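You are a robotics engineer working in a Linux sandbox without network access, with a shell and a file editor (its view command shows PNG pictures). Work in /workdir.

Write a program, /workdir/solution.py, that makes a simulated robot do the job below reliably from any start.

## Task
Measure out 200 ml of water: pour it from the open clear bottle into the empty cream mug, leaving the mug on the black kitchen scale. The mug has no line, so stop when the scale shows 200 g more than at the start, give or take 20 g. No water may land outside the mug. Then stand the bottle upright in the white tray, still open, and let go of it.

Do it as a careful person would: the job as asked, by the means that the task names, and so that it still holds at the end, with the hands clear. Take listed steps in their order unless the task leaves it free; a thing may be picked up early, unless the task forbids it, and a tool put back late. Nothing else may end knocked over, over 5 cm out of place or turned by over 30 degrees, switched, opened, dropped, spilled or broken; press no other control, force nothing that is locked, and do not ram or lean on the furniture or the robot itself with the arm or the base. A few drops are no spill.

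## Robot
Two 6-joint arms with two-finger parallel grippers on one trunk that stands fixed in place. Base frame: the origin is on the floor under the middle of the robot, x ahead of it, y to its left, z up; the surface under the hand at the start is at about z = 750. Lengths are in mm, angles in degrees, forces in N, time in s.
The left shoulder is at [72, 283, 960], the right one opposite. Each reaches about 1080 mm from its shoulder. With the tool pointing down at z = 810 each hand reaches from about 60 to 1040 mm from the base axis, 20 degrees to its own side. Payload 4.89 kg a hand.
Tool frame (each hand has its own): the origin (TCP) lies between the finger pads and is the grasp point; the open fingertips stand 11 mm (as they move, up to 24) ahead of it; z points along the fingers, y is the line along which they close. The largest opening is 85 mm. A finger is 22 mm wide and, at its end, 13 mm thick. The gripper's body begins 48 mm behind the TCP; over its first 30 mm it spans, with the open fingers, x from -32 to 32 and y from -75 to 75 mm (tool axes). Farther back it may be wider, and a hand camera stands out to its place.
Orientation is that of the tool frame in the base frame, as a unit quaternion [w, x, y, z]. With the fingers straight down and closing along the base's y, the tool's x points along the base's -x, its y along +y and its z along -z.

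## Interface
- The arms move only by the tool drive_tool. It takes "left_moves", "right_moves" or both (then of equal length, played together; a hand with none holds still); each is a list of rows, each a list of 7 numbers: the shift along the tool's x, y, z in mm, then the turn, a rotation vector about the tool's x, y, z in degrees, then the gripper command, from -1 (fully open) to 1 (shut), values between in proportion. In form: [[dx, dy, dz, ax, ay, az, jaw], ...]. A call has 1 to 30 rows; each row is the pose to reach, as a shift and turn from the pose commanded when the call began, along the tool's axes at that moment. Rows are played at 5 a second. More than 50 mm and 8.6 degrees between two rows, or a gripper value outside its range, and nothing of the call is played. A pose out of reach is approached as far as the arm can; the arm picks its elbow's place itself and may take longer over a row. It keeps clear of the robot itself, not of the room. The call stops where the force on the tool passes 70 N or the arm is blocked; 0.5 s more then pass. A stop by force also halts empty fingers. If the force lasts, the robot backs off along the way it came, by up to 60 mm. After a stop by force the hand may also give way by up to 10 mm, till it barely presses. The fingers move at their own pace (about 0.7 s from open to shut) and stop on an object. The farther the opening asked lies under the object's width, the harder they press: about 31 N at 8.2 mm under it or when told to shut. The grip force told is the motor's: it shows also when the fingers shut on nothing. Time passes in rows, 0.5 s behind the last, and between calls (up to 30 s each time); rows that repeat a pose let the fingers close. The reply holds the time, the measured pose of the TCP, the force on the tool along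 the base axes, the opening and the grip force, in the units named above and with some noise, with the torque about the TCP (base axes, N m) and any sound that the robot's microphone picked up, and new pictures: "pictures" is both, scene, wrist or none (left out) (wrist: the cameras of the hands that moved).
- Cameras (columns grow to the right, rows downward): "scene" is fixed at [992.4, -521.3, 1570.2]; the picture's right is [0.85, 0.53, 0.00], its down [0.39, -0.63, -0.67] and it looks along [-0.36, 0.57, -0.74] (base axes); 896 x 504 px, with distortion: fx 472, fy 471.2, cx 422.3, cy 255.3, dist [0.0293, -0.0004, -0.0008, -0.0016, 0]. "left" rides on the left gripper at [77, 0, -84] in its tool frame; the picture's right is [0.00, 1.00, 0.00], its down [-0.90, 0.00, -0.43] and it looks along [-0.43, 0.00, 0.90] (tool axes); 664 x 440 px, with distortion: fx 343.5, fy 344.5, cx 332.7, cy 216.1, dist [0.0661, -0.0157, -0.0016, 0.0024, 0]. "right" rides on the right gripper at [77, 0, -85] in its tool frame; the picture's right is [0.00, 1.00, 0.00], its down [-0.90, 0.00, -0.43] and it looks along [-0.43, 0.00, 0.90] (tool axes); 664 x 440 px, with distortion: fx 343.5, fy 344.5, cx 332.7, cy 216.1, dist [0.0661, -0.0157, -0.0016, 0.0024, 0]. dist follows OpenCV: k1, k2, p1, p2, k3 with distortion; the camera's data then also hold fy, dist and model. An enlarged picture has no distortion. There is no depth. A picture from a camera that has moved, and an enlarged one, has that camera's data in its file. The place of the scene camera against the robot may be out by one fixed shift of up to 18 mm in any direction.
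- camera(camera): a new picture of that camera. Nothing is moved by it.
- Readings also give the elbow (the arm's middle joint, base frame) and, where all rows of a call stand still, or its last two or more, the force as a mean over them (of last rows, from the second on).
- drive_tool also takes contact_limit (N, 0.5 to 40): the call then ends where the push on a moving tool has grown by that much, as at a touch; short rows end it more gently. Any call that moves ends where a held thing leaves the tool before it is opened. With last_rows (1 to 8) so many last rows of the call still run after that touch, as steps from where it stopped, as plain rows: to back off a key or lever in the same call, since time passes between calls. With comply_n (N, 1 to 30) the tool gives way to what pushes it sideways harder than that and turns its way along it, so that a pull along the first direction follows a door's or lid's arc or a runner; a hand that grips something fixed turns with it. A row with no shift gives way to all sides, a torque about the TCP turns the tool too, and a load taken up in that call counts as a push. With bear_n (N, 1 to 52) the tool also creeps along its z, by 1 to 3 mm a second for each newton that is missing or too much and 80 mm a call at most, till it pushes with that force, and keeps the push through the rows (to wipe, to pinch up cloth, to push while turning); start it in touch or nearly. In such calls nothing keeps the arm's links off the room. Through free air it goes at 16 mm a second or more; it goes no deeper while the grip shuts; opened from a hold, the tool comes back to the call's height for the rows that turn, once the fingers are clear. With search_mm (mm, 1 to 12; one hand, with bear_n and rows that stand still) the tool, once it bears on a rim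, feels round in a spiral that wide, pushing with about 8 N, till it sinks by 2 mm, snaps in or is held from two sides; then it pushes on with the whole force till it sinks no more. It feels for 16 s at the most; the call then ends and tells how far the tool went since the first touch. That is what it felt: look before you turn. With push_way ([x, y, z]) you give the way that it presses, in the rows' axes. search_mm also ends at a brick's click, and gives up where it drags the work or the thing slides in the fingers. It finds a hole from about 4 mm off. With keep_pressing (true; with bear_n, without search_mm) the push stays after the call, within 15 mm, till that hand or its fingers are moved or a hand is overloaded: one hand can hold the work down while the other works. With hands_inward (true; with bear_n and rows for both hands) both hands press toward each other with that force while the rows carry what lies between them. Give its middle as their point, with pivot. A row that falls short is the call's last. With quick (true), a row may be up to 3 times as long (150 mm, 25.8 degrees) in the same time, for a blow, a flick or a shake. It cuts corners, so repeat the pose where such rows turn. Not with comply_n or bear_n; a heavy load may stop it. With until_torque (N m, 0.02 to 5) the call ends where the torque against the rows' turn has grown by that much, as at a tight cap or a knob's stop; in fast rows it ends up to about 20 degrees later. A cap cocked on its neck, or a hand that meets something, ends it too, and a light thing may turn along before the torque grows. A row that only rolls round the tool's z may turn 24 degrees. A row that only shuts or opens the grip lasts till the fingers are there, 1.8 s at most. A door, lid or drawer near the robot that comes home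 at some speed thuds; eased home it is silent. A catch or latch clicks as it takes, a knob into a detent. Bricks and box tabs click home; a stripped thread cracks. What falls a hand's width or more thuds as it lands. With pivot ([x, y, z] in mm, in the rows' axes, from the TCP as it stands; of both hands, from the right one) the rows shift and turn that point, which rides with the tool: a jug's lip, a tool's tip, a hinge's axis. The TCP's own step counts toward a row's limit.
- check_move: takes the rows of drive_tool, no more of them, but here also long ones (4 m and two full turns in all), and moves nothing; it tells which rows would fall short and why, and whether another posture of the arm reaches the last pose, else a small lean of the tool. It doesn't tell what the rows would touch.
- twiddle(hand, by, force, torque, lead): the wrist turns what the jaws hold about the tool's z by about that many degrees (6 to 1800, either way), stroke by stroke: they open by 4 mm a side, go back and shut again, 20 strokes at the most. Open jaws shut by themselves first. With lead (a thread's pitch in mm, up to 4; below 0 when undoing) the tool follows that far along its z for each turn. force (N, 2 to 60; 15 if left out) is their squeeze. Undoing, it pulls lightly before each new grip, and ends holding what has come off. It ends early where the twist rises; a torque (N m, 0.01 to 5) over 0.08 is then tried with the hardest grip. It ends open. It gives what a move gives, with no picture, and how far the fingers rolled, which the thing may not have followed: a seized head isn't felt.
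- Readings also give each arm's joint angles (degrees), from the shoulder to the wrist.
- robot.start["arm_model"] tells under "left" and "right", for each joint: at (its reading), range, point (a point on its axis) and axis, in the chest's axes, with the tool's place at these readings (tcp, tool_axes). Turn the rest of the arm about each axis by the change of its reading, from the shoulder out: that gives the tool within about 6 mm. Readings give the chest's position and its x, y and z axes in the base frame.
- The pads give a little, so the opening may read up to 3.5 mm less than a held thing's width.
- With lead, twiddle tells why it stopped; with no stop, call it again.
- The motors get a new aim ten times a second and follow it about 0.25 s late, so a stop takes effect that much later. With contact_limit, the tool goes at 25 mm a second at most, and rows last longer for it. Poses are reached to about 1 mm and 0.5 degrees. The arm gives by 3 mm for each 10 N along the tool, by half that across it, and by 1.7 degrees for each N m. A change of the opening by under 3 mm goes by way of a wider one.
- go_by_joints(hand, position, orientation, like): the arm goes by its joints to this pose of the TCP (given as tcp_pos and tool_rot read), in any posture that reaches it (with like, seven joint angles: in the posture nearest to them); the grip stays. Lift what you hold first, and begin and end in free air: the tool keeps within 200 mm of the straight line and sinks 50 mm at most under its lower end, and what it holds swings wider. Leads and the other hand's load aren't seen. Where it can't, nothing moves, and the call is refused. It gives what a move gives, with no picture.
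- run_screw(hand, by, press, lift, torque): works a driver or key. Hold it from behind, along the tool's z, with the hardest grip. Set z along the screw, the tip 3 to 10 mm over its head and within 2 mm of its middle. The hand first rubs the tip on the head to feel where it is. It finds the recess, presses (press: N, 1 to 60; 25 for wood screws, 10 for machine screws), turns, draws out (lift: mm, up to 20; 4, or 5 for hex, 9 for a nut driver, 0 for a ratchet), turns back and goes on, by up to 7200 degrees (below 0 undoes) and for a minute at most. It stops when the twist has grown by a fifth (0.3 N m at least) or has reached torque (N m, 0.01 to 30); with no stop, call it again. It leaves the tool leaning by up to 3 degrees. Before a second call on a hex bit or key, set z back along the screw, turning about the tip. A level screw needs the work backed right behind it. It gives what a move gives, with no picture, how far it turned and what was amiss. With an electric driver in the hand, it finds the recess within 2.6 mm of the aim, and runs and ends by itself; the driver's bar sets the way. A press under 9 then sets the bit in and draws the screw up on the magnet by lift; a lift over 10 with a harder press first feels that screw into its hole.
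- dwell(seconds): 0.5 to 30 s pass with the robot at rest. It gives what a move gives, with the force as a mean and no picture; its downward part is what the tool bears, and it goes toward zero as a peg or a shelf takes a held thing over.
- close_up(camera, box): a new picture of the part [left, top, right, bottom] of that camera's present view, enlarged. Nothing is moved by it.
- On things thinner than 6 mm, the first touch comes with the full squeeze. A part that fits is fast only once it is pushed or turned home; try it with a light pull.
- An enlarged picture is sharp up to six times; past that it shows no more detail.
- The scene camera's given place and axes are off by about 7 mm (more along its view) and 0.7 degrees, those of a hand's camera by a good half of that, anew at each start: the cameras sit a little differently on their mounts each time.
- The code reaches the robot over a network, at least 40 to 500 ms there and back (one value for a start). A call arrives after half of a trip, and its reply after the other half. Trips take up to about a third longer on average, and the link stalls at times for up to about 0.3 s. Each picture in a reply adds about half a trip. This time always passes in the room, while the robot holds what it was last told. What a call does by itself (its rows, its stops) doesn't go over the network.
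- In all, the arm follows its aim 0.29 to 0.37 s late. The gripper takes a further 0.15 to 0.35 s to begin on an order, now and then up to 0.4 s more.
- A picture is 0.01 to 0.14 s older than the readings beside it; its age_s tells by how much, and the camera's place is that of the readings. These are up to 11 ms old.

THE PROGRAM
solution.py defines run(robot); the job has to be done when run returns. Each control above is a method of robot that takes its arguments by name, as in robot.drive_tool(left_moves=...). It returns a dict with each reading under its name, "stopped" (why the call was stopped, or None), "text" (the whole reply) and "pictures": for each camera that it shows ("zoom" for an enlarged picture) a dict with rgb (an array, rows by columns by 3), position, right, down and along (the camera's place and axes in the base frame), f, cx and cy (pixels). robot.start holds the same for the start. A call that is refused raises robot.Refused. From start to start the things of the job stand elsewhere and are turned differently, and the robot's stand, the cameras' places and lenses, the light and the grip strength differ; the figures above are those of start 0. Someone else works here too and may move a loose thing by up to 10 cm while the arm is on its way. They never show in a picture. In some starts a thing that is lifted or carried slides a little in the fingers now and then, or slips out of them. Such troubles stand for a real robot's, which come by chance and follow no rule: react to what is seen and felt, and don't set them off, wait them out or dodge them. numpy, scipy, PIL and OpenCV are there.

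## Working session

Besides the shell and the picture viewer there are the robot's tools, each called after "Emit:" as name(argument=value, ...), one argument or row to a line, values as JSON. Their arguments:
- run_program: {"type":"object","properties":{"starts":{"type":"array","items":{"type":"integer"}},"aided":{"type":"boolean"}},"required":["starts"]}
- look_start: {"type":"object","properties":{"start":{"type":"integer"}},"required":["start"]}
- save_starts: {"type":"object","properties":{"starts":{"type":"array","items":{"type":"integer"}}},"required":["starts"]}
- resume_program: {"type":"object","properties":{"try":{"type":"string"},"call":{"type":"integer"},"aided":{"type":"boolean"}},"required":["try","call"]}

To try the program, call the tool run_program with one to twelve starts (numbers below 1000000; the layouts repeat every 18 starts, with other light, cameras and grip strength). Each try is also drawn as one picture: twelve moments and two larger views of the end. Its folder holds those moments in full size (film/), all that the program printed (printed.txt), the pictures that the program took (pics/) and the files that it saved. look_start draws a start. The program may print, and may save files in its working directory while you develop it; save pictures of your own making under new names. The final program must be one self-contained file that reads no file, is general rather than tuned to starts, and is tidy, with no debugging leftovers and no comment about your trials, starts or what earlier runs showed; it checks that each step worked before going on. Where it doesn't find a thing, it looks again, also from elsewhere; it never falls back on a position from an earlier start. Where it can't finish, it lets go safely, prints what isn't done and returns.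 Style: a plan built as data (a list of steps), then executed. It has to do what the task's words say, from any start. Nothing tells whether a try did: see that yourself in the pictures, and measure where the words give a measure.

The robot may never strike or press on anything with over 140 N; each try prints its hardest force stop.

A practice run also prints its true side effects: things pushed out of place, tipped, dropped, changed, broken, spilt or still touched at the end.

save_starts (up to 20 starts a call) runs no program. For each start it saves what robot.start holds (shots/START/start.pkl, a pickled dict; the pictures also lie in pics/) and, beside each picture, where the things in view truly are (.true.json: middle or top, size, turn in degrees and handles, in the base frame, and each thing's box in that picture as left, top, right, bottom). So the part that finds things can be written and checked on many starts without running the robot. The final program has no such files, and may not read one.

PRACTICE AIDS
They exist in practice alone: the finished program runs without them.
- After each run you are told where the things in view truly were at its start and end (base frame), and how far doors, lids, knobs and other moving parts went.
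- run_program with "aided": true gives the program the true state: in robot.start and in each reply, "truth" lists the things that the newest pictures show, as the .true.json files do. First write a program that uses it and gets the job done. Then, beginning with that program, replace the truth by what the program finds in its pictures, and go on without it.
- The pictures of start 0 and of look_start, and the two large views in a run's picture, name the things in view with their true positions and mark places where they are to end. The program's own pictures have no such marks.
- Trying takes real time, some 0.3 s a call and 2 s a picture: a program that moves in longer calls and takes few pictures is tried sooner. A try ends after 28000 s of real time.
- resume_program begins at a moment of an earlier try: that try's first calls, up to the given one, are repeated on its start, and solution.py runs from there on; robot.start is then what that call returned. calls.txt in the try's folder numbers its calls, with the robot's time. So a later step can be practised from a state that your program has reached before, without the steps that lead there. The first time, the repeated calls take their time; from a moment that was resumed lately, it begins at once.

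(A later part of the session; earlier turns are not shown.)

```bash
cd /workdir && wc -l dev/sol.py && cat dev/part2.py
```

```text
924 dev/sol.py
# -------------------------------------------------------------------------------------- arms

class Arm:
    """One arm, with its measured pose and the pose that it was last told to take."""

    def __init__(self, robot, side):
        self.robot, self.side, self.jaw = robot, side, OPEN
        self.note(robot.start)
        self.aim = self.pose

    def note(self, reply):
        turned = Rotation.from_quat(np.roll(reply[f"{self.side}_tool_rot"], -1))
        self.pose = (np.array(reply[f"{self.side}_tcp_pos"], float), turned.as_matrix())
        self.width = reply[f"{self.side}_width"]

    def settle(self, reply, pose):
        """Takes in the reply to a move toward a pose; tells whether the hand got there."""
        self.note(reply)
        arrived = not reply["stopped"] and np.linalg.norm(self.pose[0] - pose[0]) < 6
        self.aim = pose if arrived else self.pose
        return arrived

    def play(self, poses, **options):
        """Goes through the poses, five a second; tells whether the hand got to the last."""
        for first in range(0, len(poses), 30):
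            part, (position, axes) = poses[first:first + 30], self.aim
            rows = [np.r_[(p - position) @ axes, turn_between(axes, a), self.jaw].tolist()
                    for p, a in part]
            reply = self.robot.drive_tool(**{f"{self.side}_moves": rows}, **options)
            if not self.settle(reply, part[-1]):
                return False
        return True

    def follow(self, poses, **options):
        if not self.play(poses, **options):
            raise Trouble(f"the {self.side} hand was held up on its way")

    def line(self, position, axes, speed=40.0, spin=7.0):
        """The poses of a straight, eased move, at most this many mm and degrees apart."""
        start, start_axes = self.aim
        twist = turn_between(start_axes, axes)
        need = max(np.linalg.norm(position - start) / speed, np.linalg.norm(twist) / spin)
        times = np.linspace(0, 1, int(1.5 * need) + 3)[1:]
        return [(start + share * (position - start),
                 start_axes @ Rotation.from_rotvec(np.radians(share * twist)).as_matrix())
                for share in times * times * (3 - 2 * times)]

    def move(self, position, axes, *pace):
        self.follow(self.line(position, axes, *pace))

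    def shift(self, by, speed=40.0):
        self.move(self.aim[0] + by, self.aim[1], speed)

    def swing(self, position, axes, like):
        """Goes to a pose by the joints, in the posture nearest to the one given."""
        reply = self.robot.go_by_joints(
            hand=self.side, position=position.tolist(), like=like,
            orientation=np.roll(Rotation.from_matrix(axes).as_quat(), 1).tolist())
        if not self.settle(reply, (position, axes)):
            raise Trouble(f"the {self.side} hand did not get ready")

    def grip(self, jaw):
        self.jaw = jaw
        self.play([self.aim] * 2)


class Watcher:
    """The camera on the left hand."""

    def __init__(self, robot):
        self.robot, self.arm = robot, Arm(robot, "left")
        self.lens = View(robot.start["pictures"]["left"])
        position, axes = self.arm.pose
        self.mount, self.mount_axes = (self.lens.eye - position) @ axes, self.lens.axes @ axes
        self.height_error = 0.0  # learnt from the ring of the gripped, still standing bottle

    def aim_at(self, target, offset):
        """Looks from about target + offset, the target in the part that the fingers leave free."""
        eye = np.minimum(target + offset, [FARTHEST_EYE, np.inf, np.inf])
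        along = unit(target - eye)
        right = unit(np.cross(along, [-1, 0, 0]))
        axes = np.column_stack([right, np.cross(along, right), along]) @ self.mount_axes
        axes = axes @ turn("y", -9)
        position = eye - axes @ self.mount
        if np.linalg.norm(position - self.arm.aim[0]) > 20:
            self.arm.play(self.arm.line(position, axes))

    def look(self, region=None):
        """A new picture: whole, or enlarged to what holds the points of a region."""
        if region is None:
            view = View(self.robot.camera(camera="left")["pictures"]["left"])
        else:
            position, axes = self.arm.pose
            self.lens.eye, self.lens.axes = position + axes @ self.mount, self.mount_axes @ axes.T
            pixels, size = self.lens.pixels(region), np.array(self.lens.light.shape[::-1])
            low = np.clip(pixels.min(0) - 8, 0, size - 60)
            box = np.r_[low, np.clip(pixels.max(0) + 8, low + 60, size)].astype(int).tolist()
            view = View(self.robot.close_up(camera="left", box=box)["pictures"]["zoom"])
        view.eye += self.height_error * UP
        return view

    def seek(self, what, find, target, offsets, region=None):
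        """What find makes of a picture of the target; looks again and from elsewhere if needed."""
        for _ in range(len(offsets)):
            self.aim_at(target, offsets[0])
            for part in (region, None):
                found = find(self.look(part))
                if found is not None:
                    return found
            offsets.rotate(-1)
        raise Unseen(f"{what} cannot be made out")


# --------------------------------------------------------------------------------------- job

class Job:
    """What is known about the things, and the steps that act on them."""

    def __init__(self, robot):
        self.robot, self.hand, self.watcher = robot, Arm(robot, "right"), Watcher(robot)
        self.over_desk, self.over_bottle, self.over_tray, self.over_mug = map(
            deque, (OVER_DESK, OVER_BOTTLE, OVER_TRAY, OVER_MUG))
        self.mug = self.tray = self.display = self.start_grams = self.taken_at = None
        self.bottle = None  # the standing bottle's ring
        self.ring = None  # the held bottle's ring, in the tool frame
        self.near_bottle = False

    # What the cameras tell.

    def locate_bottle(self):
        """Finds the ring of the standing bottle again; gives the ray along which it is seen."""
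        def find(view):
            ring = find_standing_ring(view, self.bottle, (120, 120))
            return None if ring is None else (view.eye, ring)

        ray = self.watcher.seek("the standing bottle", find, self.bottle - 50 * UP,
                                self.over_bottle, block(self.bottle - 90 * UP, (50, 50, 115)))
        self.bottle = ray[1]
        return ray

    def locate_tray(self):
        """Finds the tray again, while the hand or the bottle hide some of it."""
        def find(view):
            position, axes = self.hand.pose
            for box in gripper_boxes(self.hand.width):
                view.hide(position + grid(*np.add(box, (-7, 7))) @ axes.T)
            view.hide(self.bottle + bottle_points() @ level_tool(0).T * [1.3, 1.3, 1])
            return find_tray(view, self.tray[0], (130, 130))

        self.tray = self.watcher.seek("the tray", find, at_height(self.tray[0], DESK),
                                      self.over_tray)

    def weigh(self, with_bottle=False):
        """The grams that the scale shows; the same picture tells where mug and bottle are."""
        def find(view):
            mug = find_mug(view, self.mug, (120, 120))
            display = None if mug is None else find_display(view, mug)
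            grams = None if display is None else read_display(view, *display)
            if grams is None or (with_bottle and self.see_hold(view) is None):
                return None
            if self.display is None or np.linalg.norm(mug - self.mug) > 2.5:
                self.mug, self.display = mug, display[0]
            return grams

        rim = at_height(self.mug, MUG_RIM)
        region = [block(rim - 45 * UP, (50, 50, 50)),
                  block(at_height(self.mug, SCALE_TOP), (140, 100, 0)) if self.display is None
                  else block(self.display, (30, 45, 0))]
        if with_bottle:
            region.append(block(self.held(0.1 * FOOT), (35, 35, 35)))
        what = "the mug or the display" + with_bottle * " or the held bottle"
        return self.watcher.seek(what, find, rim - [30, 20, 0], self.over_mug, np.vstack(region))

    # How the bottle lies in the fingers.

    def held(self, points=0):
        """Where points of the held bottle are, which are given from its ring."""
        position, axes = self.hand.pose
        return position + (self.ring + points) @ axes.T

    def slide(self):
        return AS_TAKEN[0] - self.ring[0]

    def slid_down(self):
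        return self.slide() > SMALL_SLIDE and self.held(FOOT)[2] < DESK + 10

    def see_ring(self, view):
        """The held bottle's ring, which stays midway between the fingers, or None."""
        axes = self.hand.pose[1]
        return find_ring_in_plane(view, self.held(0.18 * FOOT), axes[:, 0], axes[:, 2], (54, 36))

    def see_hold(self, view):
        """Notes where the ring now is in the hand; None if it should show but does not."""
        position, axes = self.hand.pose
        if self.hand.width < 15:
            self.ring = None
            raise Trouble("the bottle has slipped out of the fingers")
        seen_edge_on = abs(unit(view.eye - self.held()) @ axes[:, 1]) < 0.35
        if not seen_edge_on:
            ring = self.see_ring(view)
            if ring is None:
                return None
            if np.linalg.norm(ring - self.held()) > 2.5:
                self.ring = (ring - position) @ axes
        return self.ring

    def see_lean(self, view):
        if self.see_hold(view) is None:
            return None
        about_pads = np.degrees(np.arctan2(self.ring[2] - AS_TAKEN[2], self.ring[0]))
        return find_lean(view, self.held(), self.hand.pose[1], about_pads)

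    def seek_held(self, find):
        return self.watcher.seek("the held bottle", find, self.held() - 50 * UP, self.over_bottle,
                                 block(self.held(0.45 * FOOT), (50, 50, 115)))

    def trust_grip(self):
        if self.slide() > WORST_SLIDE:
            raise Trouble("the bottle has slid too far in the fingers")

    # Moves with the bottle.

    def carrying_pose(self, place, heading):
        """The hand's pose that holds the bottle upright over a place."""
        axes, height = level_tool(heading), DESK + CARRY + GRIP + self.slide()
        return at_height(place, height) - AS_TAKEN[2] * axes[:, 2], axes

    def place_held(self):
        position, axes = self.hand.aim
        return (position + AS_TAKEN[2] * axes[:, 2])[:2]

    def heading(self):
        axes = self.hand.aim[1]
        return np.degrees(np.arctan2(axes[1, 2], axes[0, 2]))

    def pouring_pose(self, tilt):
        """The hand's pose at a tilt, with the lip as low as the mug and the desk allow."""
        axes, lip = level_tool(POUR_HEADING) @ turn("z", -tilt), self.ring + LIP
        skin = (np.vstack([gripper_points(64), self.ring + bottle_points()]) - lip) @ axes.T
        place = self.mug + np.interp(tilt, *LIP_BACK) * level_tool(POUR_HEADING)[:2, 1]
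        lowest = DESK + np.interp(tilt, (0, 50), (CARRY, 33)) - skin[:, 2].min()
        low, high = max(lowest, MUG_RIM + 22), MUG_RIM + 250
        while high - low > 0.2:
            middle = (low + high) / 2
            clear = gap_to_mug(skin + at_height(place, middle), self.mug) >= MUG_GAP
            low, high = (low, middle) if clear else (middle, high)
        return at_height(place, high) - axes @ lip, axes

    def tilt(self):
        axes = self.hand.aim[1]
        return np.degrees(np.arctan2(axes[2, 1], axes[2, 0]))

    def tilts_to(self, tilt):
        now = self.tilt()
        return np.linspace(now, tilt, max(3, int(abs(tilt - now) / 2.8) + 1) + 1)[1:]

    def tip(self, tilt, **options):
        """Tips the bottle to a tilt, after making up for any shift of the mug or the grip."""
        proper = self.pouring_pose(self.tilt())
        if np.linalg.norm(proper[0] - self.hand.aim[0]) > 6:
            self.hand.follow(self.hand.line(*proper, *GENTLY), **options)
        self.hand.follow([self.pouring_pose(t) for t in self.tilts_to(tilt)], **options)

    def raise_upright(self):
        """Rights the bottle about the spot where its foot meets the desk if it has slid down."""
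        position, axes = self.hand.aim
        edge = self.ring + FOOT_EDGE
        edge[0] -= ((position + axes @ edge)[2] - DESK) / axes[2, 0]
        turned = [level_tool(POUR_HEADING) @ turn("z", -t) for t in self.tilts_to(0)]
        self.hand.follow([(position + (axes - a) @ edge, a) for a in turned])

    def carry(self, place, heading):
        """Carries the upright bottle in short legs, and looks at the grip before each."""
        for _ in range(20):
            self.seek_held(self.see_hold)
            if self.slid_down():
                raise Trouble("the bottle has slid down in the fingers")
            here = self.place_held()
            legs = np.ceil((np.linalg.norm(place - here) - 5) / LEG)
            if self.held(FOOT)[2] < DESK + CARRY - 7:
                self.hand.move(*self.carrying_pose(here, self.heading()), *GENTLY)
            elif legs > 0:
                pose = self.carrying_pose(here + (place - here) / legs, heading)
                self.hand.play(self.hand.line(*pose, *GENTLY), **WARILY)
            else:
                self.bottle = self.held()
                return
        raise Trouble("the bottle does not stay put in the fingers")

    def lower(self, floor):
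        """Lowers the bottle toward a floor, slowly at the end; tells whether it touched."""
        self.bottle = at_height(self.held(), floor + RING_HEIGHT)
        position, axes = self.hand.aim
        gap = max(self.held(FOOT)[2] - floor, 0)
        drops = np.r_[np.arange(5, gap - 9, 5), np.arange(max(gap - 9, 1.5), gap + 16, 1.5)]
        return not self.hand.play([(position - drop * UP, axes) for drop in drops], contact_limit=4)

    def set_down(self, floor):
        """Stands the bottle on a floor; if it leans, brings the hand over its foot."""
        for _ in range(6):
            touched = self.lower(floor)
            lean = self.seek_held(self.see_lean)
            if not touched or self.held(FOOT)[2] > floor + 10:
                raise Trouble("the bottle did not come down where it should")
            if abs(lean) <= SAFE_LEAN:
                return
            overhang = np.clip(0.8 * (GRIP + self.slide()) * np.sin(np.radians(lean)), -30, 30)
            self.hand.shift(-overhang * self.hand.aim[1][:, 2] - 2 * UP, speed=6)
        raise Trouble("the bottle does not stand upright")

    def clear_hand(self):
        """Lets go of whatever is between the fingers, and draws the hand back and up."""
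        if self.hand.jaw != OPEN:
            self.hand.grip(OPEN)
        self.ring = None
        if self.near_bottle:
            self.hand.shift(-130 * level_tool(self.heading())[:, 2], speed=20)
            self.hand.shift(max(DESK + 250 - self.hand.aim[0][2], 0) * UP)
            self.near_bottle = False

    def put_back(self):
        """Stands a held bottle where it has slid down, or else where it was taken, and lets go."""
        if self.ring is not None:
            if self.tilt() > DRY_TILT + 2:
                self.tip(DRY_TILT)
            if self.tilt() > 2:
                self.raise_upright()
            self.seek_held(self.see_hold)
            if not self.slid_down() and np.linalg.norm(self.place_held() - self.taken_at) > 12:
                self.carry(self.taken_at, self.grip_heading(self.taken_at))
            self.set_down(DESK)
        self.clear_hand()

    def put_down_by_feel(self):
        if self.ring is not None:
            if self.tilt() > 2:
                raise Trouble("it is kept in the hand, as it would fall over")
            self.lower(DESK)
        self.clear_hand()

    def recover(self):
        """Frees the hand after trouble; tells whether that worked."""
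        for way in [self.put_back] * 4 + [self.put_down_by_feel]:
            try:
                way()
                return True
            except (Trouble, self.robot.Refused) as trouble:
                print(f"put the bottle down: {trouble}")
        return False

    # The steps.

    def survey(self):
        middle = at_height(WORK_MIDDLE - [80, -30], DESK)
        self.watcher.aim_at(middle, self.over_desk[0])
        self.hand.swing(READY, level_tool(0) @ turn("y", -30), READY_POSTURE)
        finders = [(find_mug, WORK_MIDDLE), (find_tray, WORK_MIDDLE),
                   (find_standing_ring, at_height(WORK_MIDDLE, DESK + RING_HEIGHT))]
        found = [None] * len(finders)

        def find_rest(view):
            for index, (find, near) in enumerate(finders):
                if found[index] is None:
                    found[index] = find(view, near, WORK_SPANS)
            return None if any(place is None for place in found) else found

        self.mug, self.tray, self.bottle = self.watcher.seek(
            "the mug, the tray or the standing bottle", find_rest, middle, self.over_desk)
        self.over_desk.rotate(-1)

    def note_start(self):
        readings = [self.weigh(), self.weigh()]
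        if abs(readings[0] - readings[1]) > 2:
            raise Trouble(f"the scale is not steady: {readings} g")
        self.start_grams = readings[1]
        return f"{self.start_grams} g"

    def grip_heading(self, place):
        """The handiest heading on which the open hand gets to the bottle clear of the mug."""
        handy = np.degrees(np.arctan2(place[1] + 420, place[0] - 60)) - 12

        def gap(heading):
            axes = level_tool(heading)
            hand = at_height(place, DESK + GRIP) + gripper_points(85) @ axes.T
            return min(gap_to_mug(hand + up * UP - back * axes[:, 2], self.mug)
                       for back, up in APPROACH)

        return max(handy + np.array([0, 8, -8, 16, -16, 24, 32]), key=lambda h: min(gap(h), 12))

    def approach(self):
        """Brings the open fingers round the bottle, looking again at each stage."""
        self.locate_bottle()
        place, axes = self.bottle[:2], level_tool(self.grip_heading(self.bottle))
        for back, up in APPROACH:
            self.near_bottle, before = back < 100, self.bottle
            position = at_height(place, DESK + GRIP + up) - back * axes[:, 2]
            self.hand.move(position, axes, 15 + up / 7)
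            ray = self.locate_bottle()
            if np.linalg.norm(self.bottle - before) > 8:
                raise Trouble("the bottle has been moved")
            if back > 0:
                view = View(self.robot.camera(camera="right")["pictures"]["right"])
                ring = find_ring_in_plane(view, self.bottle, UP, axes[:, 1], (16, 20))
                if ring is not None:
                    place = meet([ray, (view.eye, ring)], DESK + RING_HEIGHT)
        self.taken_at = place

    def take_bottle(self):
        self.approach()
        self.hand.grip(SHUT)
        if not 52 < self.hand.width < 68:
            raise Trouble(f"the fingers closed to {self.hand.width:.0f} mm, not on the bottle")
        self.ring = AS_TAKEN
        self.watcher.height_error += DESK + RING_HEIGHT - self.seek_held(self.see_ring)[2]
        self.hand.move(*self.carrying_pose(self.taken_at, self.heading()), *GENTLY)
        self.seek_held(self.see_hold)
        if self.slide() > SMALL_SLIDE:
            raise Trouble(f"the bottle has slid {self.slide():.0f} mm in the fingers")

    def trickle(self, poured):
        """Tips on in steps that shrink as the amount nears, allowing for what still has to run."""
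        gain = 0
        while AMOUNT - poured > 0.5 * gain + 1:
            if self.tilt() > 100:
                raise Trouble("no more water comes")
            self.tip(self.tilt() + np.clip((AMOUNT - poured - 2 * gain) / 25, 0.2, 2.5))
            gain = max(self.weigh(with_bottle=True) - self.start_grams - poured, 0)
            poured += gain
            self.trust_grip()

    def pour(self):
        self.weigh()
        position, axes = self.pouring_pose(0)
        self.carry((position + AS_TAKEN[2] * axes[:, 2])[:2], POUR_HEADING)
        poured = self.weigh(with_bottle=True) - self.start_grams
        if poured >= AMOUNT - TOLERANCE / 2:
            return f"{poured} g"
        self.trust_grip()
        self.tip(DRY_TILT, **WARILY)
        for _ in range(4):
            self.trickle(poured)
            reached = self.tilt()
            self.tip(DRY_TILT)
            self.hand.note(self.robot.dwell(seconds=1.5))
            poured = self.weigh(with_bottle=True) - self.start_grams
            if poured >= AMOUNT - TOLERANCE / 2:
                self.tip(0, **WARILY)
                return f"{poured} g"
            self.tip(reached - 2)
        raise Trouble(f"only {poured} g are in the mug")

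    def stand_in_tray(self):
        for _ in range(4):
            place = self.tray[0]
            self.carry(place, TRAY_HEADING)
            self.locate_tray()
            if np.linalg.norm(self.tray[0] - place) < 25:
                break
        else:
            raise Trouble("the tray does not stay in one place")
        self.set_down(TRAY_FLOOR)
        self.clear_hand()
        self.locate_bottle()
        self.locate_tray()
        if beyond_tray(self.bottle[:2] - self.tray[0], self.tray[1]) > -15:
            raise Trouble("the bottle does not stand in the tray")

    def check_amount(self):
        poured = self.weigh() - self.start_grams
        if abs(poured - AMOUNT) > TOLERANCE:
            return f"NOT as asked, the mug holds {poured} g"
        return f"{poured} g"


# After trouble the bottle is put down and the plan is taken up anew. A step stays in the plan
# until the action named with it is done, and is given up after so many tries.
Step = namedtuple("Step", "words action until tries")
PLAN = [
    Step("find the mug, the tray and the bottle", Job.survey, until=Job.survey, tries=3),
    Step("note what the scale shows", Job.note_start, until=Job.note_start, tries=3),
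    Step("take the bottle", Job.take_bottle, until=Job.stand_in_tray, tries=12),
    Step("pour the water into the mug", Job.pour, until=Job.pour, tries=8),
    Step("stand the bottle in the tray", Job.stand_in_tray, until=Job.stand_in_tray, tries=6),
    Step("check the amount", Job.check_amount, until=Job.check_amount, tries=2),
]


def steps_left(done):
    return [step for step in PLAN if step.until not in done]


def run(robot):
    job, done, failures = Job(robot), set(), Counter()
    while steps_left(done):
        try:
            for step in steps_left(done):
                print(f"{step.words}: {step.action(job) or 'done'}")
                done.add(step.action)
        except (Trouble, robot.Refused) as trouble:
            print(f"{step.words}: {trouble}")
            failures[step] += 1
            if not job.recover() or failures[step] == step.tries:
                print("Not done:", "; ".join(left.words for left in steps_left(done)))
                return
            if isinstance(trouble, Unseen):
                done.discard(Job.survey)
```

```bash
cd /workdir && sed -n 1,140p dev/sol.py
```

```text
"""Pour 200 g of water into the mug on the scale, then stand the bottle in the tray.

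The right hand takes the bottle from the side and tips it about its lip. The left hand's camera
is the watcher: it finds the things, follows the yellow ring on the bottle's neck (which tells
how the bottle lies in the fingers) and reads the scale. Lengths are in mm, angles in degrees.
"""
from collections import Counter, deque, namedtuple

import cv2
import numpy as np
from scipy.spatial.transform import Rotation

AMOUNT, TOLERANCE = 200, 20  # grams

UP = np.array([0.0, 0.0, 1.0])
DESK = 750.0
WORK_MIDDLE, WORK_SPANS = np.array([830.0, -50.0]), (220, 440)  # the part of it that is searched

# The bottle: outline as (height, radius), and the height of the ring and of the mouth.
BOTTLE = np.array([(0, 27), (6, 32), (138, 32), (158, 25.5), (188, 13.2), (195, 12.5),
                   (197, 16.3), (203, 15.5), (205, 13.5), (213, 13.5)])
RING_HEIGHT, RING_RADIUS = 200.0, 15.5
LIP = np.array([13.0, -11.5, 0.0])  # from the ring, in the bottle's axes (x up, y right, z ahead)
FOOT = np.array([-RING_HEIGHT, 0.0, 0.0])
FOOT_EDGE = FOOT - [0, 27, 0]  # the side that is lowest in pouring
LABEL_BAND = 62.0  # height of the blue band at the label's lower edge

SCALE_TOP = DESK + 18
DISPLAY = (61.0, 24.5)
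MUG_RADIUS, MUG_RIM = 39.0, SCALE_TOP + 95
TRAY, TRAY_FLOOR, TRAY_RIM = (170.0, 230.0), DESK + 4, DESK + 22

# The right hand.
OPEN, SHUT = -1.0, 1.0
READY, READY_POSTURE = np.array([595.0, -200.0, 1220.0]), [10, 0, 0, 110, 20, -90, 0]
GRIP = 90.0  # height on the bottle, at which the wrist still passes over tray and scale
APPROACH = ((170, 160), (70, 40), (-4, 0))  # places to look from: behind and above the grip
AS_TAKEN = np.array([RING_HEIGHT - GRIP, 0.0, -4.0])  # the ring in the tool frame
CARRY, LEG = 42.0, 140.0  # the foot's height over the desk, and the way between two looks
GENTLY = (15.0, 3.0)  # mm and degrees a row
WARILY = {"contact_limit": 2.5}  # N; ends a move where the bottle meets something or slides down
SMALL_SLIDE, WORST_SLIDE = 15.0, 40.0  # more calls for a new grip: on lifting, in pouring
SAFE_LEAN = 8.0  # the bottle is not let go while it leans more
POUR_HEADING, TRAY_HEADING = 8.0, 5.0
DRY_TILT = 56.0  # no water runs yet, but the lip is over the mug
LIP_BACK = ((0, 30, 45, 55), (170, 90, 35, 9))  # tilts, and the lip's distance from the mug's axis
MUG_GAP = 10.0

# Where the left camera looks from, as offsets from what it watches.
OVER_DESK = ((-170, 230, 560), (-220, 90, 600), (-100, 320, 540))
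OVER_BOTTLE = ((-170, 240, 270), (-120, 290, 240), (-220, 250, 350))
OVER_TRAY = ((-150, 300, 430), (-130, 380, 400), (-230, 260, 500))
OVER_MUG = ((-105, 165, 255), (-70, 200, 290), (-150, 130, 310))
FARTHEST_EYE = 745.0  # x, to stay within reach and clear of what stands at the back of the desk

# The display's digits, one cell of DIGIT_PITCH each, in four shades of ink.
DIGIT_PITCH = 11.3
DIGIT_ART = """
....+++-... ....-++-... ...-+++-... ...-+++-... ......-++-.
..-######.. ...+###+... ..+######-. ..+######-. .....-###-.
..###-+##+. .-#####+... .-###++###. .+###++###. .....####-.
.+##-..+##. .-#+-##+... .###...+##- .###...+##- ....+#+##-.
.+##...-##- .--..##+... .---...-##- .---...-##- ...-##-##-.
.##+...-##+ .....##+... .......+##- .......+##. ...##--##-.
.##+....##+ .....##+... ......-###. ....++###-. ..+#+.-##-.
.##+....##+ .....##+... .....+###-. ....+###-.. .-##..-##-.
.##+....##+ .....##+... ....+###-.. ....+++##+. .##-..-##-.
.##+...-##+ .....##+... ...+##+.... .......+##- +##---+##+-
.+##...-##- .....##+... ..+##+..... .---...-##+ +##########
.+##-..+##. .....##+... .+##+...... -##+...-##+ -++++++##++
..###-+##+. .----##+--- .###++++++- .###+-+###- ......-##-.
..-######.. .+######### -#########+ .-#######+. ......-##-.
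...-+++-... .-+++++++++ .+++++++++- ...+++++-.. .......++-.
........... ........... ........... ........... ...........

.-++++++++. ....-++-... .---------- ...--++-... ...--++-...
.-########- ...######-. .#########+ ..+######-. ..+#####+..
.-##+-----. ..###++###. .+++++++##+ .-##+--###- .+###++##+.
.+##-...... .-##-..-#+- .......-##- .+##...-##+ .###...+##-
.+##....... .+##....... .......##+. .+##...-##+ .##+...-##-
.+##-+++-.. .##+.---... ......+##.. .+##-..+##- .##+...-##+
.+#######+. .##++####-. .....-##-.. ..+##++##-. .###...-##+
.+###++###- .####++###- .....##+... ..-#####+-. .+##+--###+
.---...-##+ .###-..-##+ ....-##-... .-##+--+##- .-#####+##+
........### .###....##+ ....###.... .###....##+ ...+++--##+
........### .###....##+ ...-##+.... -##+....### .......-##-
.##+...-##+ .+##-..-##+ ...+##-.... .##+....### .-++...+##-
.+##+-+###- .-###--###- ...+##-.... .+##-..+##+ .+##+-+##+.
..#######+. ..-######+. ...###..... .-#######+. ..#######..
...-++++-.. ...-++#+-.. ...+++..... ...-+##+-.. ...++#++...
........... ........... ........... ........... ...........
"""


class Trouble(Exception):
    """A step cannot go on."""


class Unseen(Trouble):
    """A thing cannot be made out where it was last seen."""


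# ---------------------------------------------------------------------------------- geometry

def unit(vectors):
    return vectors / np.linalg.norm(vectors, axis=-1, keepdims=True)


def turn(axis, degrees):
    return Rotation.from_euler(axis, degrees, degrees=True).as_matrix()


def turn_between(axes, other):
    return np.degrees(Rotation.from_matrix(axes.T @ other).as_rotvec())


def level_tool(heading):
    """Tool axes with the fingers level along a heading and the hand's camera on top."""
    ahead = turn("z", heading)[:, 0]
    return np.column_stack([UP, np.cross(ahead, UP), ahead])


def at_height(xy, z):
    return np.array([xy[0], xy[1], z])


def grid(*axes):
    return np.stack(np.meshgrid(*axes, indexing="ij"), -1).reshape(-1, len(axes))


def block(middle, halves):
    """The corners of an upright box."""
    return middle + grid(*[(-half, half) for half in halves])


def gripper_boxes(opening):
    """Boxes (x, y and z ranges in the tool frame) that hold the fingers, wrist and camera."""
    pad = opening / 2
    sides = [((-11, 11), (pad, pad + 12), (-20, 22)),
             ((-14, 14), (pad - 5, pad + 22), (-38, -15)),
```

```bash
cd /workdir && cp dev/sol.py solution.py && python -c "import ast;ast.parse(open('solution.py').read())" && awk 'length>100' solution.py | wc -l && python -m pyflakes solution.py 2>&1 | head
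```

```text
0
python3.13: No module named pyflakes
```

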